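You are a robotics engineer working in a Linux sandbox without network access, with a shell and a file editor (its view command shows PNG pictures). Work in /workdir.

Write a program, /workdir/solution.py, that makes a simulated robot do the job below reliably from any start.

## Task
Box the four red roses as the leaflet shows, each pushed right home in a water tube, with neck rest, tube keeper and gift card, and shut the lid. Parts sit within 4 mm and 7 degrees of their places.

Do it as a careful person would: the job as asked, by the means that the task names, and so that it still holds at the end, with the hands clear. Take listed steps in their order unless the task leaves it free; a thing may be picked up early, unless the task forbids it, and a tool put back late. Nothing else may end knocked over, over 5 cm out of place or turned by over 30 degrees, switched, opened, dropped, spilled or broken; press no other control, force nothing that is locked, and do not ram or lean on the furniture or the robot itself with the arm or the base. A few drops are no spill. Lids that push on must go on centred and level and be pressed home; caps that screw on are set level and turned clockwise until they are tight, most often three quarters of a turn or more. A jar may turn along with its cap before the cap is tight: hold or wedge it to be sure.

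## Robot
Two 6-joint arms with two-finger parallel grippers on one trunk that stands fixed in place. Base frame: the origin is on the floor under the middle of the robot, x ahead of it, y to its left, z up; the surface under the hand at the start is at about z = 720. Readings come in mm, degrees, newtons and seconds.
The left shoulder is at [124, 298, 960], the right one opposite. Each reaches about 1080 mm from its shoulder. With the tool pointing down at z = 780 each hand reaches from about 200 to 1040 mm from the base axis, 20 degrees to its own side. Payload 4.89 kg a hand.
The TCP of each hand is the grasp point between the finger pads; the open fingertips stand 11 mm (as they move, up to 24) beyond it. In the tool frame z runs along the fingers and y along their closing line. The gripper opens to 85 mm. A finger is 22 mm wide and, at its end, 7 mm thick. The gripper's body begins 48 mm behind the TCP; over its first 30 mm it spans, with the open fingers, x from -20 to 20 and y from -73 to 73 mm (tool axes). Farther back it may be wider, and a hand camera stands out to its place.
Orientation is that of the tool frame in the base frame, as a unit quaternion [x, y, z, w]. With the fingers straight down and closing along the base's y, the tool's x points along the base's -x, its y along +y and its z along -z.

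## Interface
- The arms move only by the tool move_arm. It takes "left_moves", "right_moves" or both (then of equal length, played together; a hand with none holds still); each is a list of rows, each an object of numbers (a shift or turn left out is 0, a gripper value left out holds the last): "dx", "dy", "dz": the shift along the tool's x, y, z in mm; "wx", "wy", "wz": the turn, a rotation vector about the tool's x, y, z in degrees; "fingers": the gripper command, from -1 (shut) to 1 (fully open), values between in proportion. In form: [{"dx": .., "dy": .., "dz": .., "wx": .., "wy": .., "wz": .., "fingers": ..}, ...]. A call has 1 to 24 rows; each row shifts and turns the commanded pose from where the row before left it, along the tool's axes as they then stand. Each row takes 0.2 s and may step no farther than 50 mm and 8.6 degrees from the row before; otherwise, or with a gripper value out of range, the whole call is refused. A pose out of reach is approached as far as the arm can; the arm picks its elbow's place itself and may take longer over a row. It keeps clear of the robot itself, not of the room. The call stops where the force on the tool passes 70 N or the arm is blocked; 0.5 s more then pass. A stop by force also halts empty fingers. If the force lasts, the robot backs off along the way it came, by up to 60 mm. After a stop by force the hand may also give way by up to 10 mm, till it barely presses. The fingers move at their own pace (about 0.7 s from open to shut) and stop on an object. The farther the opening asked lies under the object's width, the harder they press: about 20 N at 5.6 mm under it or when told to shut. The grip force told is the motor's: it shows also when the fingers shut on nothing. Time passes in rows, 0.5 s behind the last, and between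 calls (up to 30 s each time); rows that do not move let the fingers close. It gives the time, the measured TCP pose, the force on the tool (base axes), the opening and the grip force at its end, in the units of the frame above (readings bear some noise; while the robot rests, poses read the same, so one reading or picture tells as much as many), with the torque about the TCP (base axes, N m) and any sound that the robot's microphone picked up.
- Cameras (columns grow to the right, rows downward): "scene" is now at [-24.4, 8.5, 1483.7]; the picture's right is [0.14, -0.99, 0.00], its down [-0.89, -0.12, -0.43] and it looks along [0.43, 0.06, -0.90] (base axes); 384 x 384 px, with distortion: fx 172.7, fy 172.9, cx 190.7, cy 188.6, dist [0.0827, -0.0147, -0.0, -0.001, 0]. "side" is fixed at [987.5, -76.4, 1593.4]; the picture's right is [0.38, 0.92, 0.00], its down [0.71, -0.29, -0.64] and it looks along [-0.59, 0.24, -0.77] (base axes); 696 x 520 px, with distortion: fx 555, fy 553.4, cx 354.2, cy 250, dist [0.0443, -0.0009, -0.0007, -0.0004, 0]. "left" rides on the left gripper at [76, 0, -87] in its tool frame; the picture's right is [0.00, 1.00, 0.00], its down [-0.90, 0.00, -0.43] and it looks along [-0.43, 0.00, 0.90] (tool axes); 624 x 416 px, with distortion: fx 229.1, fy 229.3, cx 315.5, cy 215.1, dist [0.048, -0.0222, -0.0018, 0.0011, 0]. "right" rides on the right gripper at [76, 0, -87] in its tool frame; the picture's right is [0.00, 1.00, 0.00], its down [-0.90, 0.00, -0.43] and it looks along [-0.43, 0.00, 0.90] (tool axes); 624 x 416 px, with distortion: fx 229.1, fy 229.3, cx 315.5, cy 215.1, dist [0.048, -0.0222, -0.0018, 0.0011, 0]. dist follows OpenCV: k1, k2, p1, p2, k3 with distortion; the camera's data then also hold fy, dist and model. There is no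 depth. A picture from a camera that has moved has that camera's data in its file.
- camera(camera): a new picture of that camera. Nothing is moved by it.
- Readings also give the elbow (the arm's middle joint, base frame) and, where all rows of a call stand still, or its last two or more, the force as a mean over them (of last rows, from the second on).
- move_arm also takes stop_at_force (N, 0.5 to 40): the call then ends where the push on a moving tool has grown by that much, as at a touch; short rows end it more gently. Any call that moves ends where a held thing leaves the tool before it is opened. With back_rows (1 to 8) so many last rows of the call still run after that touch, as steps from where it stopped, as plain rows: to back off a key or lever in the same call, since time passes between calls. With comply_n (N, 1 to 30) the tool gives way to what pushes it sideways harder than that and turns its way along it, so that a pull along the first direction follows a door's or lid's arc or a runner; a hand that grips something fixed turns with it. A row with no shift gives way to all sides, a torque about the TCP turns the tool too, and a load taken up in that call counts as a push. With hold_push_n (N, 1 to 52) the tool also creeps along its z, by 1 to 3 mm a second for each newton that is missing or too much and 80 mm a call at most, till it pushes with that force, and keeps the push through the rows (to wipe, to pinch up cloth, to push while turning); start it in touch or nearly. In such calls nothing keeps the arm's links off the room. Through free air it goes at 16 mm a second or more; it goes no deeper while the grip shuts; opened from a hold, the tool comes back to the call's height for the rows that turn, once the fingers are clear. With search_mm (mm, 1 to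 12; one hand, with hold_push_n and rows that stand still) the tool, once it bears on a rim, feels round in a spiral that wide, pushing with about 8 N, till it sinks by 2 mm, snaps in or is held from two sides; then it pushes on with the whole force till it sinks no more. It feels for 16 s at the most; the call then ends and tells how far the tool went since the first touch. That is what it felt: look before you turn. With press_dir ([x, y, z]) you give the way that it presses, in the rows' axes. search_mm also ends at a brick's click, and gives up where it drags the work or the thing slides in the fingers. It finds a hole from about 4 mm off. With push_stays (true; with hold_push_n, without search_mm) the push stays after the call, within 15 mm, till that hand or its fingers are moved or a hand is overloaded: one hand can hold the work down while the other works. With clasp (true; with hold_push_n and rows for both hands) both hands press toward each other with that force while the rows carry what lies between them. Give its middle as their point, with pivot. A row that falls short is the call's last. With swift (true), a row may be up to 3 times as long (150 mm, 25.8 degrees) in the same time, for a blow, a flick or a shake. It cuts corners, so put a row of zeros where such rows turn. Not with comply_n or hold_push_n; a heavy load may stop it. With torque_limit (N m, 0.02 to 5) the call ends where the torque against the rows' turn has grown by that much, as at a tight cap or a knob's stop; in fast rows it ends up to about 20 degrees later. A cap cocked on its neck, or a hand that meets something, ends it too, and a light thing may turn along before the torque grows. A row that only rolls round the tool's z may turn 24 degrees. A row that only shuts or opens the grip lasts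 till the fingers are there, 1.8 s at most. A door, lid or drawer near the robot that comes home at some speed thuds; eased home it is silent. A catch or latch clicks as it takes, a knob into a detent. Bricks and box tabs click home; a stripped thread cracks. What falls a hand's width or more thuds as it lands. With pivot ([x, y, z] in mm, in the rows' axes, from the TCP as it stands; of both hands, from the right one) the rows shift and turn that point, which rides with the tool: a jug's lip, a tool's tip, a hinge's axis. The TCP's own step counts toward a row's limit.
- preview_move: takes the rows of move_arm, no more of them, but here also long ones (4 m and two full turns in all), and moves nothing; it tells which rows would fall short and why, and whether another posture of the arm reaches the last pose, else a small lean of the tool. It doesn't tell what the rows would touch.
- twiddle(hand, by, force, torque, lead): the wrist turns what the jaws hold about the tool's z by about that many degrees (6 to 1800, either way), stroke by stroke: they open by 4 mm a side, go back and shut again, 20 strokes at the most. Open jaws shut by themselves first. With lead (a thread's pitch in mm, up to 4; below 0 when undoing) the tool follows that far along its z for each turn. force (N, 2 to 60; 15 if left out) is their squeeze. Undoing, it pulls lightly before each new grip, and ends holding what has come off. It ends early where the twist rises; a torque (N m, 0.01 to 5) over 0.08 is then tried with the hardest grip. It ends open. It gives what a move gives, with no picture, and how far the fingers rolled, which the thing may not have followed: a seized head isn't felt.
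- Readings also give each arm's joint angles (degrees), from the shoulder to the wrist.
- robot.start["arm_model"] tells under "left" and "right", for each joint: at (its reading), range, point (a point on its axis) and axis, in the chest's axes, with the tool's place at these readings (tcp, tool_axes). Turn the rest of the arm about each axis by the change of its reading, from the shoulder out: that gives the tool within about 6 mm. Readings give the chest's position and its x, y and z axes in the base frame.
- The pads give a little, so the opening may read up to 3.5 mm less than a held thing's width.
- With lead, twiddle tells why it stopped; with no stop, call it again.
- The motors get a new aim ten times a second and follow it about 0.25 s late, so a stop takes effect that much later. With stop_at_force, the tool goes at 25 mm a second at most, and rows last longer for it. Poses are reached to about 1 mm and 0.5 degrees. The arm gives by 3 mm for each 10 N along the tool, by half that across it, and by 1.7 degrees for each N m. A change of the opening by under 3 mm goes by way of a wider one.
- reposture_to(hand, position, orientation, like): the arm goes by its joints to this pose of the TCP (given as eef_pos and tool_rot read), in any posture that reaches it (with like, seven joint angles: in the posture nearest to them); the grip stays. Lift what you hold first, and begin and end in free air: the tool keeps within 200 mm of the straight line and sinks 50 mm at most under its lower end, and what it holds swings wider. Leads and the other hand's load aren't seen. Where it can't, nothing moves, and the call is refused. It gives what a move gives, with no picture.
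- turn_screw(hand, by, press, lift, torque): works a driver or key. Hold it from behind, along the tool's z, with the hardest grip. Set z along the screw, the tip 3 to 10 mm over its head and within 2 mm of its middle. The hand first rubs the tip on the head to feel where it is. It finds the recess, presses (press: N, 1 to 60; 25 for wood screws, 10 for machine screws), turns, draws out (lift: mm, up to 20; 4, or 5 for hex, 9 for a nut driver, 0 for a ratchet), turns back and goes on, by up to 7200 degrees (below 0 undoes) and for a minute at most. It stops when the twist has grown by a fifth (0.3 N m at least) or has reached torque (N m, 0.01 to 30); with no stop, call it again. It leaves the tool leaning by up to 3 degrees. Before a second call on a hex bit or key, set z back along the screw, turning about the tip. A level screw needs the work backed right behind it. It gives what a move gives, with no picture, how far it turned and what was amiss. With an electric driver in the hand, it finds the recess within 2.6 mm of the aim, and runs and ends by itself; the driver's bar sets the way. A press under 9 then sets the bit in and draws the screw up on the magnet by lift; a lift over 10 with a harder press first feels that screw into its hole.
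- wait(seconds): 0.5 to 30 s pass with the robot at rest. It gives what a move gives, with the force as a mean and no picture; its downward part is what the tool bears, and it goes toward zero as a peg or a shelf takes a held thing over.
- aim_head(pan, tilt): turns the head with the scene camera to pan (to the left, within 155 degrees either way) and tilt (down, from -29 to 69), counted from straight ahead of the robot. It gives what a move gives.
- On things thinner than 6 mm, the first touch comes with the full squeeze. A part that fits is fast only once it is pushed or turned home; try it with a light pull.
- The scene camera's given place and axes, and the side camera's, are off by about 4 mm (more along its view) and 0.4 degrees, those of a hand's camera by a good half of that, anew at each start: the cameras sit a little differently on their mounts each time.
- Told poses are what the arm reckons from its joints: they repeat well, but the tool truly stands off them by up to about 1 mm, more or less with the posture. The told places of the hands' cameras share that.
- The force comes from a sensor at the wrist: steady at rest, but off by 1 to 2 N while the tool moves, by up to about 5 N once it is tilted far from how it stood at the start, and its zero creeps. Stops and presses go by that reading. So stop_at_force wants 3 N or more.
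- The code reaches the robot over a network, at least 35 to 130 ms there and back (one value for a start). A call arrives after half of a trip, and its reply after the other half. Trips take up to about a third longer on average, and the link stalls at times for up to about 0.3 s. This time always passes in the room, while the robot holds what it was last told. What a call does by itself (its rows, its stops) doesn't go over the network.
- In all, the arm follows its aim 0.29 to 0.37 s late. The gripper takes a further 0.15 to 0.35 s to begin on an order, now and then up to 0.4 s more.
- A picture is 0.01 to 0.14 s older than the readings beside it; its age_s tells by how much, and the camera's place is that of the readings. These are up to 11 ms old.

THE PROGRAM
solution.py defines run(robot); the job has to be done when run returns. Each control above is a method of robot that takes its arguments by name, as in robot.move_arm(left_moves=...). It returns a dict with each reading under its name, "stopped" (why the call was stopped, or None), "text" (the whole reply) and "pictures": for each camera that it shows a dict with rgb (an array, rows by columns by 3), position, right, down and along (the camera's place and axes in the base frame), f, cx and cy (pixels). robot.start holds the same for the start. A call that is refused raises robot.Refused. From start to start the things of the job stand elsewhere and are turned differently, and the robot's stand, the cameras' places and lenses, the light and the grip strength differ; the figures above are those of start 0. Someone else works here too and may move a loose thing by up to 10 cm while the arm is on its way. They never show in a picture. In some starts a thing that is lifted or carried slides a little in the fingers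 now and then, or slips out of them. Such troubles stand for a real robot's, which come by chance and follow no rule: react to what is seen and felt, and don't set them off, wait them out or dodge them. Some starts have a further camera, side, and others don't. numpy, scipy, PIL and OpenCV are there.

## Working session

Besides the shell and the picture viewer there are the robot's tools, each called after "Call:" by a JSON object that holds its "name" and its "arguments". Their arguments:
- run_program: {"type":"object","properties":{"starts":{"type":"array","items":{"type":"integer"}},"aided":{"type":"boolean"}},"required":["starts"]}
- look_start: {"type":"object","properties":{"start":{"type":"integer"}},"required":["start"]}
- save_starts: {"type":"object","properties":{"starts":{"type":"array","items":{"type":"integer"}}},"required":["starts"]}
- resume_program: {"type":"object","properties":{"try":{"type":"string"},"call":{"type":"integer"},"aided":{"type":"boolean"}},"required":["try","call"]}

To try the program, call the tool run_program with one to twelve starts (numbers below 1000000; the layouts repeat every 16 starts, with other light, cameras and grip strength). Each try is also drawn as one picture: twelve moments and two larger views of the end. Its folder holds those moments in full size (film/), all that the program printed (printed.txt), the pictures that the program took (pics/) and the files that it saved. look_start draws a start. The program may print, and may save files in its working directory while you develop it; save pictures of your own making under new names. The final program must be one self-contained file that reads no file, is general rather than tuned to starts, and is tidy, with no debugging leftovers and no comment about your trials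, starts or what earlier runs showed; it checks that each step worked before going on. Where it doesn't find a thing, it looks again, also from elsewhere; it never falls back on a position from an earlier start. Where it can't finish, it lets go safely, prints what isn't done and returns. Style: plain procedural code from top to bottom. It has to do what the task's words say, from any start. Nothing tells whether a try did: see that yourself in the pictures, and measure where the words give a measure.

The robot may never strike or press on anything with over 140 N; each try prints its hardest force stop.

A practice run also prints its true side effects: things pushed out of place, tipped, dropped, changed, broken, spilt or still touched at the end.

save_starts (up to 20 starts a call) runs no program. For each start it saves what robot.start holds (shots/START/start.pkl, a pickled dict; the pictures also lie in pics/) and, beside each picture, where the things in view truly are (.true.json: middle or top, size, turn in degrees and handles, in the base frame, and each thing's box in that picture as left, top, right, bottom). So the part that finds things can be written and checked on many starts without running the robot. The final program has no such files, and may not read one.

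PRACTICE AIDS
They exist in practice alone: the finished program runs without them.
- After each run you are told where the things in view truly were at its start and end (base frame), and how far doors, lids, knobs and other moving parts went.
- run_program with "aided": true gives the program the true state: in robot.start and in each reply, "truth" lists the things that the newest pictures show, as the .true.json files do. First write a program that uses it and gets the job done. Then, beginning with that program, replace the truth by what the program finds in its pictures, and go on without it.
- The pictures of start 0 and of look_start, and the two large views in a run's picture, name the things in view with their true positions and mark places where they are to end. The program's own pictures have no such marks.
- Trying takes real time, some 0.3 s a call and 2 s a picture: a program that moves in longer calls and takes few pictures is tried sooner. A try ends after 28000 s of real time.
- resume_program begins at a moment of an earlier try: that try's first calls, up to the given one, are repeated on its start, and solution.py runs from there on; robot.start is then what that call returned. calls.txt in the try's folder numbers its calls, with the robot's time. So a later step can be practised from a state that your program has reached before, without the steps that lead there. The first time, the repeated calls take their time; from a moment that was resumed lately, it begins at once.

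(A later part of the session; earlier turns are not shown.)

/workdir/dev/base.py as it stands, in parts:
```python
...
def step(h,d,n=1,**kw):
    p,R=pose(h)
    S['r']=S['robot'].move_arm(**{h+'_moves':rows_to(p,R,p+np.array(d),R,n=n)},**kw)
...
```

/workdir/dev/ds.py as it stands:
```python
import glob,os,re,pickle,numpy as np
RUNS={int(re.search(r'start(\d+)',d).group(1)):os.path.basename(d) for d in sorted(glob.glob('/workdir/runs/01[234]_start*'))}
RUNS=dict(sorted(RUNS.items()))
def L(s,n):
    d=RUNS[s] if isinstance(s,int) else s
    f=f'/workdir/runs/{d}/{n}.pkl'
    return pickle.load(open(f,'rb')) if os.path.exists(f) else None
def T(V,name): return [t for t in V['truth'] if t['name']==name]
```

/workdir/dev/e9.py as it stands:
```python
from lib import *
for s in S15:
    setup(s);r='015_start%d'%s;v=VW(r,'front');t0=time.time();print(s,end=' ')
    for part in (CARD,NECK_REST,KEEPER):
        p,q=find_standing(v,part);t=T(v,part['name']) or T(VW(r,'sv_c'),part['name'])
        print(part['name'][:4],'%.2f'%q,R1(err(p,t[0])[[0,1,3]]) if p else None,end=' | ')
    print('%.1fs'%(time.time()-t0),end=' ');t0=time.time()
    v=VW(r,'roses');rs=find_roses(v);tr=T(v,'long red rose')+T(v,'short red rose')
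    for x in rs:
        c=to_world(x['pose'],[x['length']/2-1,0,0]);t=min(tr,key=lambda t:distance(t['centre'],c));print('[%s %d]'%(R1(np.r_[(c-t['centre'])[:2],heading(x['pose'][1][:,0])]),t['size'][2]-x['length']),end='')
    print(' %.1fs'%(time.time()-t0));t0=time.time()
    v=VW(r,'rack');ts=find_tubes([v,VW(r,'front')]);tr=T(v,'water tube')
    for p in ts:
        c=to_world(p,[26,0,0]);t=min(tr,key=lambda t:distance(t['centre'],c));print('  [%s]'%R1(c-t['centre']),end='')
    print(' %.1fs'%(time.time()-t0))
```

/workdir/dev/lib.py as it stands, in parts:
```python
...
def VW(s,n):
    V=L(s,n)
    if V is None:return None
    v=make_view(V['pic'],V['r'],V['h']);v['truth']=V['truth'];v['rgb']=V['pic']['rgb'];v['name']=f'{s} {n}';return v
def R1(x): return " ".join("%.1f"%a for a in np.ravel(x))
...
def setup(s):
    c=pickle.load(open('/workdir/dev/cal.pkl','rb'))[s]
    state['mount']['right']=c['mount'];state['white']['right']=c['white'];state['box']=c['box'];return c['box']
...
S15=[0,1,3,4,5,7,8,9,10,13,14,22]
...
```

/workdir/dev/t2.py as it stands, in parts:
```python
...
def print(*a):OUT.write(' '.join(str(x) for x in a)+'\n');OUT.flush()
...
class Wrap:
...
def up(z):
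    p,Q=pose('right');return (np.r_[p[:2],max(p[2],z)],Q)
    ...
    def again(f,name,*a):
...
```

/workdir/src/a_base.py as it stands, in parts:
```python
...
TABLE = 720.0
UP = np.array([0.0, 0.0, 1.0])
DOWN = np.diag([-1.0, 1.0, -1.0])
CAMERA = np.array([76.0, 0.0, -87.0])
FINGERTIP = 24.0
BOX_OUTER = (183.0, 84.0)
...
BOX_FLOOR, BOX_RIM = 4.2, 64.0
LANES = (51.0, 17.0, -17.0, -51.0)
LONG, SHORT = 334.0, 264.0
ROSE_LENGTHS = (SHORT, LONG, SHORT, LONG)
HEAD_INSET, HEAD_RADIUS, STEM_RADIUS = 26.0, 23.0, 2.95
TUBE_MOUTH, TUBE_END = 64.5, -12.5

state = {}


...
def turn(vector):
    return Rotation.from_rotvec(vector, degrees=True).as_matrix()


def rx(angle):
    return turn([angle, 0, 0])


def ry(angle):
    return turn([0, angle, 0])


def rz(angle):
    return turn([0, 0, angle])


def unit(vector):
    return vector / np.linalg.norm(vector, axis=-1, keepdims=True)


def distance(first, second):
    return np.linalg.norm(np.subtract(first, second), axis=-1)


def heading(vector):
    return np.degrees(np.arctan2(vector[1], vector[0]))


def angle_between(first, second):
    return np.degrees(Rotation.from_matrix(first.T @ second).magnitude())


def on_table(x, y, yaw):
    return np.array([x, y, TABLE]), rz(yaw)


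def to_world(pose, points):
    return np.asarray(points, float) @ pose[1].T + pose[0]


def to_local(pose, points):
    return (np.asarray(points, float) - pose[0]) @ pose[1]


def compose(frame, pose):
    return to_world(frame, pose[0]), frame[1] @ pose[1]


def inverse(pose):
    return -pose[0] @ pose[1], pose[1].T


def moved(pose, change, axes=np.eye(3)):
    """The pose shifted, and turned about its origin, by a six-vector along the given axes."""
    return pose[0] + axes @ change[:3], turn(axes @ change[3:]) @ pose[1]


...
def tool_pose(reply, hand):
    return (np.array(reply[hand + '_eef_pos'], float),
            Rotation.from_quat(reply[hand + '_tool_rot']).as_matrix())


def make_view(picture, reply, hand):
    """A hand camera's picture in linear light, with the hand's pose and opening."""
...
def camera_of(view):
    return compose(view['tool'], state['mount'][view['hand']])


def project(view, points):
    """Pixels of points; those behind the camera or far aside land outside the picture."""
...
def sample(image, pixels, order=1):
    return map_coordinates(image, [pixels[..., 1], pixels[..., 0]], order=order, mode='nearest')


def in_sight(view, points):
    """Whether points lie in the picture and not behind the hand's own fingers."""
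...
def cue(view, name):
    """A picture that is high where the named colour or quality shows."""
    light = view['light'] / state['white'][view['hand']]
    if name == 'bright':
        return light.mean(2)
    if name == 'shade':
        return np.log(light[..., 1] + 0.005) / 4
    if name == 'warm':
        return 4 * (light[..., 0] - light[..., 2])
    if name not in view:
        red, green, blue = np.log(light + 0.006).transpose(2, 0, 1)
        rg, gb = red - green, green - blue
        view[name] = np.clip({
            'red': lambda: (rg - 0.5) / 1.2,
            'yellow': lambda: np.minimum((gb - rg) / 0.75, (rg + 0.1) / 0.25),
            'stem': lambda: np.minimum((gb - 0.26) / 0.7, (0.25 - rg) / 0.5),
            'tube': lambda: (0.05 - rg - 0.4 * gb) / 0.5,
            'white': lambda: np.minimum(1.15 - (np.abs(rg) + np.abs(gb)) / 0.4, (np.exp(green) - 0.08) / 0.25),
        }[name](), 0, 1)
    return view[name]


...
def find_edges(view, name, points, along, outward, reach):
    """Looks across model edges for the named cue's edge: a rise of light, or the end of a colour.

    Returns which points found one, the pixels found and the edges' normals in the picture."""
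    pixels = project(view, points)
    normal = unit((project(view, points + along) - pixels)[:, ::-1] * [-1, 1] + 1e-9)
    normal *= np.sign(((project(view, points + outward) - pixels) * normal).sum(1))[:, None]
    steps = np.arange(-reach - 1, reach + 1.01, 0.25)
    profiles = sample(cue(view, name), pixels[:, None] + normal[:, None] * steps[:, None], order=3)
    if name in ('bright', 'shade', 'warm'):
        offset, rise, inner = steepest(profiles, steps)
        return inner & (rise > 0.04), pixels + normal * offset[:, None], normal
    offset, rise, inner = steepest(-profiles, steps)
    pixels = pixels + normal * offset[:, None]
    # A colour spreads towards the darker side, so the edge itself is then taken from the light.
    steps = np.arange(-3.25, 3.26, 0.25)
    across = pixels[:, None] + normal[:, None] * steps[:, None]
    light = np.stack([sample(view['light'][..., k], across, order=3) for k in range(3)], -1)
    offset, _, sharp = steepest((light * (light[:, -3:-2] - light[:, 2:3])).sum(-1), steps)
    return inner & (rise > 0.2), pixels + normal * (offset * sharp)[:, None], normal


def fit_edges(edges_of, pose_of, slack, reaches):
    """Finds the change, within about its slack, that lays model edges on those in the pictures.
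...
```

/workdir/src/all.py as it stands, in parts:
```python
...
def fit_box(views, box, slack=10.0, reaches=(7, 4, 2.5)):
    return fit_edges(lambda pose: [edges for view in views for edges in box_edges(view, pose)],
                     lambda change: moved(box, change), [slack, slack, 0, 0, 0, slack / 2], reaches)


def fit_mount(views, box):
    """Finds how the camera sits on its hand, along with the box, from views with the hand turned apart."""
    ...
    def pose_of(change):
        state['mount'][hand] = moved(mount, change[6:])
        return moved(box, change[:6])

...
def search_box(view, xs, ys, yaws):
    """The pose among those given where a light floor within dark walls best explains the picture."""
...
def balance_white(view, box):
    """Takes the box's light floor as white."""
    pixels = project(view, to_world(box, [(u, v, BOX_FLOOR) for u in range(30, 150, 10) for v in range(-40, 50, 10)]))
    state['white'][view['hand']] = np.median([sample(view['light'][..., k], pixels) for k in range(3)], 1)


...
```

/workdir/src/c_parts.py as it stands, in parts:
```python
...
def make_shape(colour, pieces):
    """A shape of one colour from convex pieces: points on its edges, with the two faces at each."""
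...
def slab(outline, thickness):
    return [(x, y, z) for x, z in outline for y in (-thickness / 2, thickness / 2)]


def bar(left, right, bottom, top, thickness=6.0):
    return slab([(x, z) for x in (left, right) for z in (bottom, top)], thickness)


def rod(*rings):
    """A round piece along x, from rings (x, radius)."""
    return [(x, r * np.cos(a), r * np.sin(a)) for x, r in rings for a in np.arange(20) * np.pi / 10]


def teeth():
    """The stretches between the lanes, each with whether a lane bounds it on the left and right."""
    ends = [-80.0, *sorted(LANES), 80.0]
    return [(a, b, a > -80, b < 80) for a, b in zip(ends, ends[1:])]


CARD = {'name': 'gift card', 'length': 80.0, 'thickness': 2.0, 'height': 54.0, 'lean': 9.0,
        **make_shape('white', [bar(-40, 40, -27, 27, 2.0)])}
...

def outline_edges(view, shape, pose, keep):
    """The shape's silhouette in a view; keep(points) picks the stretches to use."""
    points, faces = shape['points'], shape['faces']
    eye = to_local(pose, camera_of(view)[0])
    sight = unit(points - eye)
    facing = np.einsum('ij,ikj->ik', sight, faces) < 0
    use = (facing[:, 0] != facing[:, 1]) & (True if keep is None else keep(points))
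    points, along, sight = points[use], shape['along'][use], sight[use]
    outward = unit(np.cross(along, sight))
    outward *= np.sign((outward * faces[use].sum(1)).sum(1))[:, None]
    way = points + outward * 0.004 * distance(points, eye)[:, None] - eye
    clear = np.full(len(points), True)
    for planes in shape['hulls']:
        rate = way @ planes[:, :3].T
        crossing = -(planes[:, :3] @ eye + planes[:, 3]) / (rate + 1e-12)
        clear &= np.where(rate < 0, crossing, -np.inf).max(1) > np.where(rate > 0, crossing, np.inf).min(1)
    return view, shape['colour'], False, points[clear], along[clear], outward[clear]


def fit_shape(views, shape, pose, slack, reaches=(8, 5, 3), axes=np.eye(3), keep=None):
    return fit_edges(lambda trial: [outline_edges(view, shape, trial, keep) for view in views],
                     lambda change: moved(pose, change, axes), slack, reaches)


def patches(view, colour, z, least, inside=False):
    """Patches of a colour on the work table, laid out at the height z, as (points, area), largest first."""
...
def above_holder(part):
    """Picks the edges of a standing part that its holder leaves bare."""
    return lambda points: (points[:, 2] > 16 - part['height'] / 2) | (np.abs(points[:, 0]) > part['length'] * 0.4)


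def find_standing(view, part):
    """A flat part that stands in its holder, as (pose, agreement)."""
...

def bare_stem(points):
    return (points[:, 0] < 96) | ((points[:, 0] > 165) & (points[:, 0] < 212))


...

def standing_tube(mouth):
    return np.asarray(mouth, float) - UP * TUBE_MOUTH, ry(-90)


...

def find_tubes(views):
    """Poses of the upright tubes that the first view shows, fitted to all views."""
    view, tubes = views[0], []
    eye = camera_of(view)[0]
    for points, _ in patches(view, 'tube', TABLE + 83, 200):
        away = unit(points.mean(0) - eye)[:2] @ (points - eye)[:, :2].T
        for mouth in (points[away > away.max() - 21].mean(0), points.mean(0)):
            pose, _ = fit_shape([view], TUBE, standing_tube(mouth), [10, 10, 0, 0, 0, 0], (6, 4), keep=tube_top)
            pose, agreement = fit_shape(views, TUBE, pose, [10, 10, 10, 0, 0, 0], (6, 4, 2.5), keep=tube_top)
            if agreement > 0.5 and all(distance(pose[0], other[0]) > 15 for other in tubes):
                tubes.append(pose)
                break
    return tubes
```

```bash
cd /workdir; df -h . | tail -1; du -sh runs; ls runs/014_start12 | grep -v pkl; ls runs/014_start12/pics | head -4;  ls runs/014_start12/film | head -30; cat runs/014_start12/printed.txt | cut -c1-600 | head -20; python - <<'EOF'
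f='src/a_base.py';s=open(f).read()
s=s.replace("""    if name == 'shade':
        return np.log(light[..., 1] + 0.005) / 4
""","").replace("('bright', 'shade', 'warm')","('bright', 'warm')")
open(f,'w').write(s)
EOF
cd dev; python e9.py | cut -c1-110 | grep -v "^  "
```

```text
/dev/vda        252G  3.6G   78G   5% /
2.1G	runs
calls.txt
film
film.png
out.txt
pics
printed.txt
solution.py
000_left.json
000_left.png
000_right.json
000_right.png
00_0s.png
01_21s.png
02_48s.png
03_68s.png
04_93s.png
05_112s.png
06_147s.png
07_173s.png
08_215s.png
09_254s.png
10_319s.png
11_371s.png
0 gift 0.99 0.4 1.4 -0.1 | neck 0.75 -0.3 0.3 0.5 | tube 0.80 0.1 1.3 0.4 | 4.1s [-0.2 -1.2 0.1 0][-34.0 -0.1 
1 gift 0.88 0.6 0.2 0.3 | neck 0.87 -0.2 0.3 0.4 | tube 0.87 0.2 0.6 0.4 | 2.1s [1.7 -0.5 -0.4 0][-0.7 -0.2 -0
3 gift 0.89 0.5 0.5 -0.0 | neck 0.93 0.5 1.1 0.2 | tube 0.97 0.3 0.6 0.2 | 1.7s [0.7 0.2 0.3 0][0.1 -1.1 -0.4 
4 gift 0.99 0.4 0.4 -0.1 | neck 0.94 0.9 0.1 0.3 | tube 0.87 0.5 0.2 0.1 | 1.6s [-0.2 -0.2 0.2 0][-0.3 0.6 0.5
5 gift 0.99 0.2 0.7 0.5 | neck 0.94 -0.1 -1.0 0.1 | tube 0.97 -1.2 -0.7 0.2 | 1.7s [-1.3 -0.4 0.0 0][0.2 -0.1 
7 gift 0.97 -0.6 0.8 0.1 | neck 0.93 -0.6 0.2 0.0 | tube 0.95 -0.4 1.2 0.0 | 1.3s [-0.8 -1.4 -0.2 0][-0.7 -0.3
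8 gift 0.99 1.0 -0.9 0.4 | neck 0.88 -0.4 -1.7 -0.1 | tube 0.91 0.4 -0.7 -0.1 | 1.6s [-1.6 -0.5 -0.1 0][-1.3 -
9 gift 0.92 0.8 -1.1 -0.0 | neck 0.85 -0.0 0.1 0.3 | tube 0.92 0.9 0.1 0.1 | 1.4s [-1.0 -0.1 0.0 0][-1.2 -0.7 
10 gift 0.44 -104.8 361.6 -5.1 | neck 0.94 -0.1 -0.9 0.4 | tube 0.92 0.1 -0.0 0.4 | 1.9s [-0.2 -1.4 0.0 0][0.3
13 gift 0.99 0.4 -0.8 0.3 | neck 0.91 -0.1 -1.3 -0.3 | tube 0.87 -0.4 -1.0 -0.1 | 1.8s [-0.1 0.2 -0.0 0][-0.4 
14 gift 0.94 -0.1 -1.1 0.1 | neck 0.84 -0.1 -0.8 0.1 | tube 0.91 0.4 -0.7 0.0 | 0.8s [-1.3 -1.2 -0.3 0][-2.0 -
22 gift 0.92 0.4 -0.8 0.6 | neck 0.79 -1.5 -3.9 -0.2 | tube 0.80 -0.9 -2.6 -1.2 | 3.9s [-0.7 0.1 -0.0 0][0.6 -
```

```bash
cd /workdir; python - <<'EOF'
f='src/c_parts.py';s=open(f).read()
a=s.index("CARD = {");b=s.index("def outline_edges")
s=s[:a]+'''# A flat part's frame has its origin in its middle, x along it and z up; a card's print faces y.
CARD = {'name': 'gift card', 'length': 80.0, 'thickness': 2.0, 'height': 54.0, 'lean': 9.0,
        'place': (np.array([-42.7, -78.7, 31.2]), rz(0)), 'depth': 9.0, 'gap': 24.0, 'nearest': 205.0,
        **make_shape('white', [bar(-40, 40, -27, 27, 2.0)])}
NECK_REST = {'name': 'neck rest', 'length': 160.0, 'thickness': 6.0, 'height': 38.0, 'lean': 0.0,
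             'place': (np.array([11.8, 0.0, 23.2]), rz(-90)), 'depth': 16.0, 'gap': 18.0, 'nearest': 212.0,
             **make_shape('yellow', [bar(-80, 80, -19, 4.5)] + [
                 slab([corner for z, inset in ((3, 3.6), (9, 3.6), (19, 10))
                       for corner in ((a + inset * left, z), (b - inset * right, z))], 6.0)
                 for a, b, left, right in teeth()])}
KEEPER = {'name': 'tube keeper', 'length': 160.0, 'thickness': 6.0, 'height': 54.0, 'lean': 0.0,
          'place': (np.array([-145.0, 0.0, 31.2]), rz(-90)), 'depth': 16.0, 'gap': 18.0, 'nearest': 212.0,
          **make_shape('red', [bar(-80, 80, 9.5, 27)] + [
              bar(a + 9 * left, b - 9 * right, -27, 11) for a, b, left, right in teeth()])}
LID_TAB = make_shape('red', [bar(-15, 15, -1.5, 1.5, 17.0)])
# A rose's frame has its origin at the cut end and x towards the head; a tube's is that of the rose it holds.
STEM = make_shape('stem', [rod((0, STEM_RADIUS), (215, STEM_RADIUS))])
TUBE = make_shape('tube', [rod((TUBE_MOUTH - 13, 10.6), (TUBE_MOUTH - 1.2, 10.6), (TUBE_MOUTH, 9.4)),
                           rod((TUBE_END, 2), (TUBE_END + 2.5, 6), (TUBE_END + 8, 8.4), (TUBE_MOUTH - 12, 8.4))])


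'''+s[b:]
a=s.index("def bare_stem");b=s.index("def standing_tube")
s=s[:a]+'''def fit_rose(views, rose, slack, reaches=(6, 4, 2.5)):
    """Fits a rose's leafless stretches, or its tube, along its own axes and about its grip point."""
    def bare(points):
        start = TUBE_MOUTH + 2 if rose['tubed'] else -1
        return ((points[:, 0] > start) & (points[:, 0] < 96)) | ((points[:, 0] > 165) & (points[:, 0] < 212))

    def edges_of(pose):
        shapes = [(STEM, bare), (TUBE, None)][:1 + rose['tubed']]
        return [outline_edges(view, shape, pose, keep) for view in views for shape, keep in shapes]

    pose, agreement = fit_edges(edges_of, lambda change: moved_at_grip(rose['pose'], change), slack, reaches)
    return {**rose, 'pose': pose}, agreement


def moved_at_grip(pose, change):
    grip = (np.array([GRIP_AT, 0, 0]), np.eye(3))
    return compose(moved(compose(pose, grip), change, pose[1]), inverse(grip))


def lying_rose(tip, yaw, length):
    return np.r_[tip[:2], TABLE + 3], rz(yaw) @ ry(-np.degrees(20 / (length - HEAD_INSET)))


def along_stem(view, pose, xs, ys):
    """The light at the places xs along a stem, averaged over the places ys across it."""
    pixels = project(view, to_world(pose, [[(x, y, 0) for y in ys] for x in xs]))
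    return np.stack([sample(view['light'][..., k], pixels).mean(1) for k in range(3)], -1)


def lying_cut_end(view, pose):
    """The x at which a lying stem stops being greener than what is beside it."""
    xs = np.arange(30, -30, -0.25)
    stem, beside = (np.log(cv2.GaussianBlur(along_stem(view, pose, xs, ys), (1, 13), 2) + 0.001)
                    for ys in ((-1.5, 0, 1.5), (-8, -7, -6, 6, 7, 8)))
    return xs[np.cumsum(np.clip((stem - beside) @ (-1, 1, 0) / 0.45, 0, 1) - 0.5).argmax()]


def held_cut_end(view, pose):
    """The x of the first marked change of colour outwards along a held stem."""
    xs = np.arange(9, -15, -0.25)
    level = np.log(along_stem(view, pose, xs, (-1.2, 0, 1.2)) + 0.004)
    change = np.r_[distance(level[12:], level[:-12]), 9]
    first = np.argmax(change > 0.45)
    return xs[first + change[first:first + 12].argmax() + 6]


def find_roses(view):
    """Roses on the table, each as {'pose', 'length', 'tubed'}: red heads with a stem that leads away."""
    green = cv2.dilate(np.maximum(cue(view, 'stem'), cue(view, 'tube')), np.ones((2, 2)))
    ways = np.array([rz(yaw)[:, 0] for yaw in np.arange(-180, 180, 0.5)])
    asides = np.arange(-8, 9, 2.0)[:, None, None] * np.cross(UP, ways)
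    reach = np.arange(40, 300, 4.0)
    roses = []
    for points, area in patches(view, 'red', TABLE + HEAD_RADIUS, 700):
        count = max(1, round(area / 2400))
        flat = points[:, :2].astype(np.float32)
        for head in cv2.kmeans(flat, count, None, (cv2.TERM_CRITERIA_MAX_ITER, 20, 0), 3, cv2.KMEANS_PP_CENTERS)[2]:
            lines = (np.r_[head, TABLE + HEAD_RADIUS] + asides[:, :, None] - ways[:, None] * reach[:, None]
                     - UP * np.minimum(reach / 13.5, 20)[:, None])
            value = sample(green, project(view, lines), order=0)
            score = value[..., reach < 235].mean(-1)
            best = np.unravel_index(score.argmax(), score.shape)
            beyond = (reach > 258) & in_sight(view, lines[best])
            if score[best] < 0.4 or beyond.sum() < 4:
                continue
            length = LONG if value[best][beyond].mean() > 0.25 else SHORT
            tip = lines[best][0] - ways[best[1]] * (length - HEAD_INSET - reach[0])
            pose = lying_rose(tip, heading(ways[best[1]]), length)
            beside = to_world(pose, [(x, y, 6) for x in range(5, 60, 5) for y in (-5, 5)])
            tubed = bool(sample(cue(view, 'tube'), project(view, beside)).mean() > 0.3)
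            rose, agreement = fit_rose([view], {'pose': pose, 'length': length, 'tubed': tubed}, [6, 10, 0, 0, 0, 3])
            if agreement > 0.4 and all(distance(rose['pose'][0], other['pose'][0]) > 15 for other in roses):
                roses.append(rose)
    return roses


'''+s[b:]
open(f,'w').write(s)
f='src/a_base.py';s=open(f).read()
s=s.replace("TUBE_MOUTH, TUBE_END = 64.5, -12.5\n","""TUBE_MOUTH, TUBE_END = 64.5, -12.5
RACKED_MOUTH, LOOSE_MOUTH = TABLE + 85, TABLE + 77
GRIP_AT = 86.0
""").replace("""def inverse(pose):""","""def shifted(pose, shift):
    return pose[0] + shift, pose[1]


def inverse(pose):""")
open(f,'w').write(s)
EOF
cat > src/d_arm.py <<'EOF'


# ---------------------------------------------------------------- moving

class Setback(Exception):
    """One go at a step has failed; the step may be begun again."""


def call(control, **arguments):
    state['reply'] = getattr(state['robot'], control)(**arguments)
    state['snapped'] |= 'heard: snap' in state['reply']['text']
    return state['reply']


def hand_pose(hand='right'):
    return tool_pose(state['reply'], hand)


def rows_along(poses, hand, step, swing):
    rows, (position, axes) = [], hand_pose(hand)
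    for target, facing in poses:
        spin = Rotation.from_matrix(axes.T @ facing).as_rotvec(degrees=True)
        count = int(max(distance(position, target) / step, np.linalg.norm(spin) / swing)) + 1
        for k in range(count):
            shift = (target - position) @ axes @ turn(spin * k / count)
            rows.append(dict(zip(('dx', 'dy', 'dz', 'wx', 'wy', 'wz'), map(float, np.r_[shift, spin] / count))))
        position, axes = target, facing
    return rows


def play(rows, hand, **limits):
    """Plays rows and returns whether they ran to their end."""
    for first in range(0, len(rows), 24):
        reply = call('move_arm', **{hand + '_moves': rows[first:first + 24]}, **limits)
        if hand in state['held'] and ('left the tool' in (reply['stopped'] or '') or reply[hand + '_finger_gap'] < 0.6):
            del state['held'][hand]
            raise Setback('it slipped out of the fingers')
        if reply['stopped'] or 'out of reach' in reply['text']:
            return False
    return True


def move(*poses, step=45.0, touch=None, hand='right'):
    """Moves along poses. With touch (N) it may end early at a touch; returns whether it went all the way."""
    play(rows_along(poses, hand, step, 8.0), hand, **({'stop_at_force': touch} if touch else {}))
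    if touch and state['reply']['stopped']:
        return False
    position, axes = hand_pose(hand)
    if distance(position, poses[-1][0]) > 8 or angle_between(axes, poses[-1][1]) > 4:
        raise Setback('the arm could not get there')
    return True


def settle(pose, hand='right'):
    """Trims the hand's pose until it reads as asked."""
    for _ in range(4):
        position, axes = hand_pose(hand)
        if distance(position, pose[0]) < 0.6 and angle_between(axes, pose[1]) < 0.4:
            return
        play(rows_along([pose], hand, 45.0, 8.0) + [{}], hand)


def reachable(*poses, hand='right'):
    return 'every row is in reach' in state['robot'].preview_move(**{hand + '_moves': rows_along(poses, hand, 1e4, 360)})


def raised(pose, z):
    return np.r_[pose[0][:2], max(pose[0][2], z)], pose[1]


def way_to(pose, hand='right'):
    """The way to a pose above all that stands on the table; a wide turn goes through the forward heading."""
    start, end = raised(hand_pose(hand), TABLE + 180), raised(pose, TABLE + 180)
    middle = np.maximum((start[0] + end[0]) / 2, (330, -np.inf, 0)), DOWN
    return [start, middle, end, pose] if angle_between(start[1], end[1]) > 100 else [start, end, pose]


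def travel(pose, hand='right'):
    move(*way_to(pose, hand), hand=hand)


def set_gap(gap, hand='right'):
    state['held'].pop(hand, None)
    if abs(state['reply'][hand + '_finger_gap'] - gap) > 1:
        play([{'fingers': gap / 42.5 - 1}], hand)


def grip(width, pose, hand='right'):
    """Shuts the fingers on the thing at a pose, and notes how it sits in them and where it came from."""
    play([{'fingers': -1.0}], hand)
    if abs(state['reply'][hand + '_finger_gap'] - width) > max(1.2, width / 10):
        set_gap(min(width + 12, 85), hand)
        raise Setback('the fingers did not close on it')
    state['held'][hand] = {'grasp': compose(inverse(hand_pose(hand)), pose), 'width': width, 'trail': [hand_pose(hand)]}


def holding_at(pose, hand='right'):
    """The tool's pose that brings the held thing to a pose."""
    return compose(pose, inverse(state['held'][hand]['grasp']))


def held_pose(hand='right'):
    return compose(hand_pose(hand), state['held'][hand]['grasp'])


def carry(*poses, step=45.0, hand='right'):
    """Moves the held thing through free air, noting the way so that it can be brought back."""
    state['held'][hand]['trail'] += poses
    move(*poses, step=step, hand=hand)


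def back_away(by, hand='right'):
    position, axes = hand_pose(hand)
    move((position - by * axes[:, 2], axes), step=15, hand=hand)


def put_back(hand):
    """Takes the held thing back along its way, and lets go of it where it was picked up."""
    held = state['held'][hand]
    source, *trail = held['trail']
    move(raised(hand_pose(hand), (trail or [source])[-1][0][2]), step=10, hand=hand)
    move(*trail[::-1], shifted(source, 15 * UP), hand=hand)
    settle(shifted(source, 15 * UP), hand)
    move(source, step=3, touch=5, hand=hand)
    set_gap(min(held['width'] + 10, 85), hand)
    back_away(40, hand)


# ---------------------------------------------------------------- looking

def look(hand='right'):
    call('wait', seconds=0.5)
    reply = call('camera', camera=hand)
    return make_view(reply['pictures'][hand], reply, hand)


def viewpoint(eye, yaw=0.0, tilt=0.0):
    """The tool's pose that puts its camera at a point of the box's frame."""
    axes = rz(yaw) @ ry(tilt) @ DOWN
    return to_world(state['box'], eye) - axes @ CAMERA, axes


def look_from(pose):
    travel(pose)
    return look()


def look_around(places):
    """Yields views from those of the places (u, v, height, tilt) that the open hand can reach."""
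    move(raised(hand_pose(), TABLE + 180))
    set_gap(85)
    for *eye, tilt in places:
        pose = viewpoint(eye, tilt=tilt)
        if reachable(*way_to(pose)):
            yield look_from(pose)


def find_box():
    """Finds the box from above, then measures it from three sides; the first time, the camera's mount too."""
    move(raised(hand_pose(), TABLE + 180))
    for place in ((450, -60, 1130), (420, 60, 1170), (500, -140, 1170)):
        set_gap(85)
        view = look_from((np.array(place, float), ry(8) @ DOWN))
        guess = search_box(view, np.arange(280, 700, 12), np.arange(-220, 260, 12), np.arange(-120, -59, 7.5))
        state['box'], agreement = fit_box([view], guess)
        if agreement < 0.25:
            continue
        set_gap(20)
        sides = [look_from(viewpoint(eye, yaw))
                 for eye, yaw in (((-40, 0, 215), -90), ((60, -30, 250), 0), ((160, 0, 215), 90))]
        mount = state['mount']['right']
        if state['calibrated']:
            state['box'], agreement = fit_box(sides, state['box'])
        else:
            balance_white(sides[1], state['box'])
            state['box'], agreement = fit_mount(sides, state['box'])
        if agreement > 0.55:
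            state.update(calibrated=True, box_known=True)
            return
        state['mount']['right'] = mount
    raise Setback('the box is not in sight')


def box_stays(view):
    """Whether the box stands where it was last seen. A small shift is taken over."""
    box, agreement = fit_box([view], state['box'], 3, (5, 3, 2))
    ends = [(-150, 0, 0), (150, 0, 0)]
    shift = distance(to_world(box, ends), to_world(state['box'], ends)).max()
    if agreement < 0.4 or shift > 8:
        state['box_known'] = False
        raise Setback('the box has moved')
    if shift > 1.8:
        state['box'] = box
    return shift <= 1.8


def hover_over_box(pose_of):
    """Holds the hand at pose_of(), which depends on the box, and makes sure of the box from there."""
    for _ in range(3):
        move(pose_of())
        settle(pose_of())
        view = look()
        if box_stays(view):
            break
    return view
EOF
cat > src/e_flat.py <<'EOF'


# ---------------------------------------------------------------- card, neck rest and keeper

FRONT_VIEWS = ((0, -20, 340, 30), (0, -70, 340, 30), (-130, -20, 360, 30), (130, -20, 360, 30),
               (0, -260, 380, 5), (-150, -150, 400, 20), (150, -150, 400, 20))


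def find_part(part):
    for view in look_around(FRONT_VIEWS):
        pose, agreement = find_standing(view, part)
        if agreement > 0.6:
            return pose
    raise Setback('it is not in sight')


def upright(pose):
    return pose[0], rz(heading(pose[1][:, 0]))


def pinch_pose(part, pose):
    """The tool's pose for taking an upright part by the middle of its top edge."""
    return to_world(pose, (0, 0, part['height'] / 2 + FINGERTIP - part['depth'])), pose[1] @ rx(180)


def pinch_standing(part, pose):
    """Looks at a part in its holder once more from close above, and shuts the fingers on it."""
    set_gap(part['gap'])
    travel(shifted(pinch_pose(part, upright(pose)), (8, 0, 52)))
    seen, agreement = fit_shape([look()], part, pose, [4, 4, 0, 0, 0, 4], (8, 5, 3, 2), keep=above_holder(part))
    along, across, _ = to_local(upright(pose), seen[0])
    if agreement < 0.5 or abs(along) > 5 or abs(across) > 8:
        raise Setback('it has moved')
    # Lengthwise the earlier view of its face is the better one. A leaning card comes upright over its foot.
    back = (part['height'] / 2 * np.sin(np.radians(part['lean'])) - 2) * (part['lean'] > 0)
    pose = upright((to_world(upright(pose), (0, across + back, 0)), seen[1]))
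    tool = pinch_pose(part, pose)
    move(shifted(tool, 25 * UP))
    settle(shifted(tool, 25 * UP))
    if not move(tool, step=10, touch=6):
        raise Setback('the fingers met something')
    settle(tool)
    grip(part['thickness'], pose)


def draw_forward(part, pose, by):
    """Slides a part's holder away from the robot's stand, to make room for the hand."""
    if part is CARD:
        facing = upright(pose)[1] @ rz(90)
        tool = np.r_[pose[0][:2], TABLE + 23] + 22.5 * facing[:, 0], facing @ ry(10) @ DOWN
        set_gap(74)
        travel(shifted(tool, -50 * tool[1][:, 2]))
        if not move(tool, step=10, touch=5):
            raise Setback('the fingers met something')
        grip(60, tool)
    else:
        pinch_standing(KEEPER, find_part(KEEPER))
    move(shifted(hand_pose(), (by, 0, 0)), step=4, touch=10)
    set_gap(74 if part is CARD else KEEPER['gap'])
    back_away(60)


def take_part(part):
    pose = find_part(part)
    if pose[0][0] < part['nearest'] - 4 and part is not KEEPER:
        draw_forward(part, pose, part['nearest'] - pose[0][0])
        pose = find_part(part)
    pinch_standing(part, pose)
    carry(shifted(hand_pose(), 25 * UP), step=8)
    carry(raised(shifted(hand_pose(), (10, 0, 0)), TABLE + 160))


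def over_place(part, u=0.0, v=0.0, z=0.0, yaw=0.0):
    """The tool's pose that holds a part so far off its place in the box."""
    return holding_at(compose(state['box'], moved(part['place'], np.array([u, v, z, 0, 0, yaw]))))


def pocket_card():
    """Lowers the card's foot into its pocket, as far as the fingers can go over the wall."""
    carry(raised(over_place(CARD, v=3), TABLE + 160))
    hover_over_box(lambda: over_place(CARD, v=3, z=68))
    move(over_place(CARD, v=3, z=45), step=5, touch=4)
    for u, v in ((0, 0), (-1.5, -0.5), (1.5, -0.5), (0, -1.5), (-3, -1), (3, -1)):
        move(over_place(CARD, u, v, 38))
        settle(over_place(CARD, u, v, 38))
        if move(over_place(CARD, u, v, 16), step=4, touch=4):
            return
    raise Setback('it does not go into its pocket')


def slot_plate(part):
    """Lowers a plate askew between the walls, squares it up there and pushes it down its slot."""
    middle = (hand_pose()[0] + over_place(part)[0]) / 2
    carry(raised((np.r_[over_place(part)[0][0] - 20, over_place(part)[0][1], middle[2]], rz(45) @ DOWN), TABLE + 160))
    for u in (0, -2, 2, 0):
        hover_over_box(lambda: over_place(part, z=74))
        move(over_place(part, u, z=72, yaw=14))
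        settle(over_place(part, u, z=72, yaw=14))
        move(over_place(part, u, z=56, yaw=14), step=4, touch=4)
        move(over_place(part, u, z=56), step=1, touch=6)
        settle(over_place(part, u, z=56))
        for _ in range(2):
            move(over_place(part, u, z=-5), step=5, touch=8)
            height = hand_pose()[0][2] - over_place(part)[0][2]
            if height < 3 or height > 38:
                break
        if height < 14:
            return
    raise Setback('it does not go down its slot')


def inspect(u):
    set_gap(20)
    view = look_from(viewpoint((u - 40, 15, 210), -90))
    box_stays(view)
    return view


def is_seated(part, view):
    place = compose(state['box'], part['place'])
    keep = (lambda points: points[:, 2] > -2) if part is CARD else None
    pose, agreement = fit_shape([view], part, place, [2, 2, 4, 0, 4, 1], (8, 5, 3), place[1], keep)
    return agreement > 0.5 and distance(pose[0], place[0]) < 4 and angle_between(pose[1], place[1]) < 6


def box_part(part):
    take_part(part)
    if part is CARD:
        pocket_card()
    else:
        slot_plate(part)
    set_gap(part['thickness'] + 10)
    back_away(70)
    if not is_seated(part, inspect(part['place'][0][0])):
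        raise Setback('it does not sit in its place')
EOF
cat > src/f_rose.py <<'EOF'


# ---------------------------------------------------------------- roses

ROSE_VIEWS = ((290, -90, 420, 17), (290, -170, 420, 10), (130, -90, 420, 20), (400, -60, 420, 15),
              (-100, -100, 420, 15), (250, -260, 420, 5))
TUBE_VIEWS = ((-230, -50, 330, 15), (-150, -20, 340, 30), (-230, -160, 360, 15), (-320, -60, 340, 15),
              (-200, 20, 380, 5), (-100, -200, 380, 10))


def find_tube(count):
    """Of the count tubes that are left, the one nearest to the robot, with a view of it."""
    best = ([], None)
    for view in look_around(TUBE_VIEWS):
        best = max(best, (find_tubes(view), view), key=lambda found: len(found[0]))
        if len(best[0]) >= count:
            break
    if not best[0]:
        raise Setback('no water tube is in sight')
    return min(best[0], key=lambda tube: tube[0][0]), best[1]


def find_rose(length, count):
    """Of the count roses that are left, one of this length: one that has fallen, else the farthest from the box."""
    roses = []
    for view in look_around(ROSE_VIEWS):
        roses = max(roses, find_roses(view), key=lambda found: (any(rose['length'] == length for rose in found), len(found)))
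        if len(roses) >= count and any(rose['length'] == length for rose in roses):
            break
    before, state['tips'] = state['tips'], [rose['pose'][0] for rose in roses]
    roses = [rose for rose in roses if rose['length'] == length]
    if not roses:
        raise Setback('no such rose is in sight')
    return max(roses, key=lambda rose: (rose['tubed'], all(distance(rose['pose'][0], tip) > 8 for tip in before),
                                        to_local(state['box'], rose['pose'][0])[0]))


def grip_point(pose):
    return to_world(pose, (GRIP_AT, 0, 0))


def way_off_box(pose):
    """How far to its left (below 0: right) a lying rose has to go for the hand to clear the box."""
    asides = np.arange(-62.0, 63)
    points = to_world(upright(pose), [[(GRIP_AT + x, y, 0) for x in (0, 40, 80)] for y in asides])
    blocked = asides[(np.abs(to_local(state['box'], points)[..., :2]) < BOX_OUTER).all(-1).any(-1)]
    nearest = min(blocked, key=abs, default=62)
    return -np.sign(nearest) * (62 - abs(nearest))


def stem_tool(pose, roll):
    """The tool's pose for taking a lying stem: leaning towards the head, so that the camera sees the cut end."""
    axes = upright(pose)[1] @ rx(roll) @ ry(30) @ DOWN
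    return grip_point(pose) - 21 * axes[:, 2], axes


def measure_rose(rose, roll):
    """Looks at a rose from close above and from beside, for its line, its height and its cut end."""
    tool = stem_tool(rose['pose'], roll)
    side = -tool[1][:, 1] * (np.sign(roll) or 1)
    views = [look_from(shifted(tool, 60 * side - 100 * tool[1][:, 2]))]
    move(shifted(tool, -60 * tool[1][:, 2]))
    views.append(look())
    rose, _ = fit_rose(views[1:], rose, [4 * rose['tubed'], 5, 0, 0, 0, 3], (8, 5, 3))
    rose, agreement = fit_rose(views, rose, [4 * rose['tubed'], 5, 8, 0, 3, 3], (10, 6, 4, 2.5))
    flat = lying_rose(rose['pose'][0], heading(rose['pose'][1][:, 0]), rose['length'])
    rose['flat'] = not rose['tubed'] and grip_point(rose['pose'])[2] < grip_point(flat)[2] + 3
    if rose['flat']:
        rose, _ = fit_rose(views[1:], {**rose, 'pose': flat}, [0, 2, 0, 0, 0, 1], (3, 2))
    end = 0 if rose['tubed'] else lying_cut_end(views[1], rose['pose'])
    if agreement < 0.5 or abs(end) > 25:
        raise Setback('it has moved')
    return {**rose, 'pose': shifted(rose['pose'], end * rose['pose'][1][:, 0])}


def take_rose(rose):
    """Grips a rose between its cut end and its leaves; one that lies against the box is first drawn aside."""
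    set_gap(16)
    for last in (False, False, True):
        aside = way_off_box(rose['pose'])
        roll = 0.0 if abs(aside) < 8 else -0.9 * (aside - 5 * np.sign(aside))
        rose = measure_rose(rose, roll)
        tool = stem_tool(rose['pose'], roll)
        move(shifted(tool, -40 * tool[1][:, 2]))
        move(shifted(tool, -8 * tool[1][:, 2]), step=15, touch=6)
        settle(shifted(tool, -8 * tool[1][:, 2]))
        move(shifted(tool, 4 * tool[1][:, 2] * rose['flat']), step=2, touch=3.5)
        if to_local(tool, hand_pose()[0])[2] < -5:
            raise Setback('the fingers met something')
        settle((hand_pose()[0] + 0.5 * UP, tool[1]))
        grip(2 * STEM_RADIUS, rose['pose'])
        if roll == 0 or last:
            break
        start, shift = hand_pose(), aside * upright(rose['pose'])[1][:, 1]
        move(shifted(start, 2 * UP), shifted(start, shift + 2 * UP), shifted(start, shift), step=8)
        set_gap(16)
        back_away(60)
        rose['pose'] = shifted(rose['pose'], shift)
    # The pads bring the stem into their middle.
    tip, axes = state['held']['right']['grasp']
    stem = unit(axes[:, 0] * (1, 0, 1))
    state['held']['right']['grasp'] = tip * (1, 0, 1), np.c_[stem, (0, 1, 0), np.cross(stem, (0, 1, 0))]
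    carry(shifted(hand_pose(), 30 * UP), step=10)
    carry(shifted(hand_pose(), 35 * UP + 20 * rose['pose'][1][:, 0]))
    if not rose['tubed']:
        end = held_cut_end(look(), held_pose())
        if abs(end) > 6:
            raise Setback('it has slid in the fingers')
        state['held']['right']['grasp'] = compose(state['held']['right']['grasp'], (np.array([end, 0, 0]), np.eye(3)))
    point = grip_point(held_pose())
    carry(rose_at(np.r_[point[:2], TABLE + 180], heading(held_pose()[1][:, 0]), 4),
          rose_at((max(point[0], 330), point[1], TABLE + 230), 0, 40), rose_at(waypoint(), 0, 50))
    return rose


def rose_at(point, yaw, rise, roll=0.0):
    """The tool's pose that has the held rose's grip point there, its head towards yaw and raised by rise."""
    axes = rz(yaw) @ ry(-rise) @ rx(roll)
    return holding_at((point - GRIP_AT * axes[:, 0], axes))


def waypoint():
    """A point before the open lid, where a held rose has room to swing."""
    return np.array([max(state['box'][0][0] - 40, 390), state['box'][0][1] - 20, TABLE + 230])


def push_into_tube(tube, tube_view):
    """Stands the held rose over a tube, pushes it in until it snaps home, and lifts both out."""
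    def above(mouth, height, aside=(0, 0)):
        return rose_at(mouth + rz(yaw) @ (*aside, GRIP_AT + height), yaw, 90)

    def check_grip(view):
        if abs(held_cut_end(view, held_pose())) > 1.6:
            raise Setback('it has slid in the fingers')

    mouth = np.r_[tube[0][:2], RACKED_MOUTH]
    for yaw in (30, 45, 60, 75, 90):
        way = [rose_at(waypoint() + (0, 60, 0), yaw, 80), above(mouth, 44)]
        if reachable(*way, above(mouth, -80)):
            break
    else:
        raise Setback('the tube is out of reach')
    carry(*way)
    move(above(mouth, 14))
    view = look()
    check_grip(view)
    tube, _ = fit_shape([view, tube_view], TUBE, tube, [5, 5, 8, 0, 0, 0], (12, 8, 5, 3), keep=tube_top)
    mouth = to_world(tube, (TUBE_MOUTH, 0, 0))
    mouth[2] = min(RACKED_MOUTH, LOOSE_MOUTH, key=lambda z: abs(z - mouth[2]))
    tube, agreement = fit_shape([view], TUBE, standing_tube(mouth), [5, 5, 0, 0, 0, 0], keep=tube_top)
    if agreement < 0.3:
        raise Setback('the tube has moved')
    mouth = to_world(tube, (TUBE_MOUTH, 0, 0))
    state['snapped'] = False
    for aside in ((0, 0), (2.5, 0), (-2.5, 0), (0, 2.5), (0, -2.5)):
        move(above(mouth, 10, aside))
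        settle(above(mouth, 10, aside))
        if move(above(mouth, -12, aside), step=4, touch=4):
            break
        move(above(mouth, 14, aside), step=10)
        check_grip(look())
    else:
        raise Setback('the stem does not go into the tube')
    for _ in range(2):
        if move(above(mouth, -56), step=5, touch=4):
            break
    for force in (10, 14):
        if not state['snapped']:
            move(above(mouth, -72), step=2, touch=force)
    move(above(mouth, -20), step=10)
    move(above(mouth, 44), step=20)
    if not state['snapped']:
        raise Setback('the stem did not snap home')
    move(way[0], rose_at(waypoint(), 0, 50))
    del state['held']['right']['trail'][-len(way):]


def lane_pose(lane):
    return compose(state['box'], (np.array([-164.5, LANES[lane], 30.5]), np.eye(3)))


def tube_offset(lane, view):
    """How far (u, v) the tube in a lane lies off its place; infinite where there is none."""
    place = lane_pose(lane)
    pose, agreement = fit_shape([view], TUBE, place, [5, 3, 0, 0, 0, 2], axes=place[1])
    return to_local(place, to_world(pose, (26, 0, 0)))[:2] - (26, 0) if agreement > 0.4 else np.full(2, np.inf)


def lay_rose(lane):
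    """Lays the held rose in its lane, going by how its tube now sits in the hand."""
    def above(height):
        return rose_at(grip_point(lane_pose(lane)) + height * UP, yaw, 0, (20, 0, 0, -12)[lane])

    yaw = heading(state['box'][1][:, 0])
    carry(rose_at((state['box'][0][0] - 10, grip_point(lane_pose(lane))[1], TABLE + 200), yaw, 35), above(100))
    for _ in range(4):
        view = hover_over_box(lambda: above(50))
        pose = held_pose()
        seen, agreement = fit_edges(lambda trial: [outline_edges(view, TUBE, trial, None)],
                                    lambda change: moved_at_grip(pose, change), [5, 1, 2, 0, 6, 1], (12, 8, 5, 3))
        if agreement < 0.45:
            raise Setback('its tube is not on it')
        along = to_local(pose, grip_point(seen))[0] - GRIP_AT
        droop = np.degrees(np.arcsin(-(seen[1][:, 0] @ pose[1][:, 2])))
        held = state['held']['right']
        held['grasp'] = moved_at_grip(held['grasp'], np.array([along, 0, 0, 0, droop * (abs(droop) > 2.5), 0]))
        move(above(35), step=10)
        settle(above(35))
        move(above(-4), step=4, touch=3.5)
        if hand_pose()[0][2] > above(7)[0][2]:
            continue
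        laid = hand_pose()
        set_gap(13)
        back_away(30)
        move(shifted(hand_pose(), (-10, 0, 70)), step=15)
        if (np.abs(tube_offset(lane, look())) < (4.5, 6)).all():
            return
        move(shifted(laid, -30 * laid[1][:, 2]), step=15)
        move(laid, step=5, touch=4)
        grip(2 * STEM_RADIUS, hand_pose())
        state['held']['right'] = held
    raise Setback('it does not settle in its lane')


def box_rose(lane):
    left = len(LANES) - lane
    rose = find_rose(ROSE_LENGTHS[lane], left)
    tube = None if rose['tubed'] else find_tube(left)
    take_rose(rose)
    if tube:
        push_into_tube(*tube)
    lay_rose(lane)
EOF
cat > src/h_run.py <<'EOF'


# ---------------------------------------------------------------- lid

def at_lid_tab(angle, gap):
    """The tool's pose that has the lid's tab between the open fingers, with the lid open by that angle."""
    edge = np.array([0, BOX_OUTER[1], BOX_RIM]) + rx(-angle) @ (0, -185, 0)
    fingers = rx(-np.clip(angle, 58, 100))
    return compose(state['box'], (edge + fingers @ (0, 11 - FINGERTIP, gap / 2), fingers @ rx(-90)))


def shut_lid():
    """Leads the lid down by its tab, which rests on the lower finger."""
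    view = inspect(KEEPER['place'][0][0])
    if not all((np.abs(tube_offset(lane, view)) < 5).all() for lane in range(len(LANES))):
        raise Setback('a tube is out of its place')
    tool = at_lid_tab(111, 14)
    set_gap(30)
    move(raised(hand_pose(), TABLE + 330), (state['box'][0] + 340 * UP, DOWN), (state['box'][0] + 340 * UP, tool[1]),
         shifted(tool, -70 * tool[1][:, 2]), shifted(tool, -40 * tool[1][:, 2]))
    box_stays(look())
    if not move(at_lid_tab(111, 14), step=8, touch=4):
        raise Setback('the fingers met something')
    set_gap(14)
    move(*(at_lid_tab(angle, 14) for angle in (100, 90, 75)), step=10, touch=6)
    play([{**row, 'fingers': 36 / 42.5 - 1} for row in rows_along([at_lid_tab(65, 36)], 'right', 10, 8)], 'right')
    move(*(at_lid_tab(angle, 36) for angle in (55, 45, 35, 25, 15)), step=8, touch=6)
    move(*(at_lid_tab(angle, 36) for angle in (8, 3, 0, -3)), step=1.5, touch=6)
    clear = shifted(hand_pose(), -12 * state['box'][1][:, 1])
    move(clear, shifted(clear, 90 * UP), step=10)
    shut = compose(state['box'], (np.array([0, -92.5, 65.5]), np.eye(3)))
    tab, agreement = fit_shape([look()], LID_TAB, shut, [3, 0, 10, 0, 0, 0], (10, 6, 3), shut[1])
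    if agreement < 0.35 or tab[0][2] > shut[0][2] + 8:
        raise Setback('the lid is not shut')


# ---------------------------------------------------------------- the job

def let_go():
    """Puts back what the hands hold and lifts them clear."""
    for hand in ('right', 'left'):
        try:
            if hand in state['held']:
                put_back(hand)
            move(raised(hand_pose(hand), TABLE + 200), step=25, hand=hand)
        except (Setback, state['robot'].Refused) as trouble:
            print(f'The {hand} hand could not be cleared: {trouble}.')


def clear_hands():
    for hand in ('left', 'right'):
        set_gap(85, hand)
        move(raised((hand_pose(hand)[0], DOWN), TABLE + 380), hand=hand)
    move((np.array([500.0, 330, 1350]), DOWN), (np.array([350.0, 245, 1440]), DOWN), hand='left')


def attempt(name, step, *arguments):
    """Does a step, beginning it again after a setback; returns whether it got done."""
    for _ in range(8):
        try:
            if step is not clear_hands and not state['box_known']:
                find_box()
            step(*arguments)
            return True
        except (Setback, state['robot'].Refused) as trouble:
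            print(f'{name}: {trouble}.')
            let_go()
    return False


def run(robot):
    state.update(robot=robot, reply=robot.start, mount={}, white={}, held={}, tips=[],
                 calibrated=False, box_known=False, snapped=False)
    steps = [('clearing the view', clear_hands), ('gift card', box_part, CARD), ('neck rest', box_part, NECK_REST)]
    steps += [(f'rose {lane + 1}', box_rose, lane) for lane in range(len(LANES))]
    steps += [('tube keeper', box_part, KEEPER), ('lid', shut_lid)]
    while steps and attempt(*steps[0]):
        steps.pop(0)
    let_go()
    print('Not done: ' + ', '.join(step[0] for step in steps) if steps else 'The roses are boxed and the lid is shut.')
EOF
python - <<'EOF'
f='/workdir/src/c_parts.py';s=open(f).read()
a=s.index("def find_tubes")
s=s[:a]+'''def find_tubes(view):
    """Poses of the upright tubes in a view from above."""
    tubes, eye = [], camera_of(view)[0]
    for points, _ in patches(view, 'tube', RACKED_MOUTH - 2, 200):
        away = unit(points.mean(0) - eye)[:2] @ (points - eye)[:, :2].T
        for mouth in (points[away > away.max() - 21].mean(0), points.mean(0)):
            pose, agreement = fit_shape([view], TUBE, standing_tube(mouth), [10, 10, 0, 0, 0, 0], (6, 4, 2.5),
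                                        keep=tube_top)
            if agreement > 0.5 and all(distance(pose[0], other[0]) > 15 for other in tubes):
                tubes.append(pose)
                break
    return tubes
'''
open(f,'w').write(s)
EOF
cd dev; python - <<'EOF'
from lib import *
# lid pose equals the earlier working one?
state['box']=on_table(400,50,-90);o,B=state['box']
def P(th,gap):
    psi=min(100,max(th,58))
    E=np.array([0,84-185*np.cos(np.radians(th)),64+185*np.sin(np.radians(th))])
    w=np.array([0,-np.cos(np.radians(psi)),np.sin(np.radians(psi))]);n=np.array([0,np.sin(np.radians(psi)),np.cos(np.radians(psi))])
    z=-w;y=-n;R=B@np.c_[np.cross(y,z),y,z]
    return o+B@(E+n*gap/2+w*(24-11)),R
for th in (111,30): a=P(th,20);b=at_lid_tab(th,20);print(a[0]-b[0],angle_between(a[1],b[1]))
for s in S15:
    setup(s);r='015_start%d'%s;print(s,end=' ')
    v=VW(r,'roses');rs=find_roses(v);tr=T(v,'long red rose')+T(v,'short red rose')
    for x in rs:
        c=to_world(x['pose'],[x['length']/2-1,0,0]);t=min(tr,key=lambda t:distance(t['centre'],c));print('[%s %d%s]'%(R1(np.r_[(c-t['centre'])[:2]]),t['size'][2]-x['length'],'T'*x['tubed']),end='')
    v=VW(r,'rack');ts=find_tubes(v);tr=T(v,'water tube')
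    for p in ts:
        c=to_world(p,[26,0,0]);t=min(tr,key=lambda t:distance(t['centre'],c));print(' (%s)'%R1((c-t['centre'])[:2]),end='')
    print()
EOF
```

```text
[0. 0. 0.] 1.3177876705702287e-14
[0. 0. 0.] 7.563255220454684e-15
0 [-0.2 -1.1 0][-0.8 -0.9 0][-0.7 -0.7 0][-0.2 -0.8 0] (-0.1 -0.4) (1.0 0.7) (-0.5 0.2) (-0.3 -0.2)
1 [1.8 -0.5 0][-0.7 -0.2 0][7.3 -0.1 0][2.1 0.3 0] (0.3 -0.2) (1.4 0.2) (0.6 -0.2) (0.7 -0.3)
3 [0.7 0.2 0][0.1 -1.2 0][0.5 -0.5 0][0.4 -0.7 0] (2.0 -0.1) (0.3 -0.2) (0.0 -0.3) (0.1 0.5)
4 [-0.2 -0.2 0][-0.4 0.5 0] (-1.3 0.0) (-0.7 -0.6) (-0.8 0.1)
5 [-1.3 -0.4 0][0.2 -0.1 0][-0.7 0.1 0][-0.0 0.0 0] (1.6 0.8) (0.4 1.2) (-0.4 0.2) (-0.1 0.3)
7 [-0.8 -1.4 0][-0.7 -0.3 0] (0.3 0.6) (-0.4 -0.7) (0.1 0.0) (-0.1 -0.0)
8 [-1.7 -0.4 0][-1.3 -0.5 0] (1.2 0.5) (0.3 -0.2) (0.7 -0.4) (0.1 -0.1)
9 [-1.1 -0.1 0][-1.1 -0.2 0][-1.2 -0.7 0] (-3.3 -1.0) (-0.9 -0.9) (-0.4 -1.2) (-0.8 -1.2)
10 [-0.2 -1.5 0][0.3 -1.1 0] (-1.0 -0.2) (-1.1 -0.6) (0.2 -0.4) (0.1 -0.1)
13 [-0.0 0.2 0][-0.1 0.0 0] (-0.2 -0.3) (-0.3 -0.3) (-1.0 -0.0) (-1.0 0.2)
14 [-1.3 -1.2 0][-2.0 -0.3 0][-1.9 -1.0 0][-2.2 -1.2 0] (0.9 -1.4) (0.2 -1.1) (-1.3 -0.6) (-1.5 -0.2)
22 [-0.1 0.1 0][0.5 -0.9 0] (-0.9 -0.2) (-0.2 -0.2) (-0.6 0.5) (-0.4 -0.3)
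```

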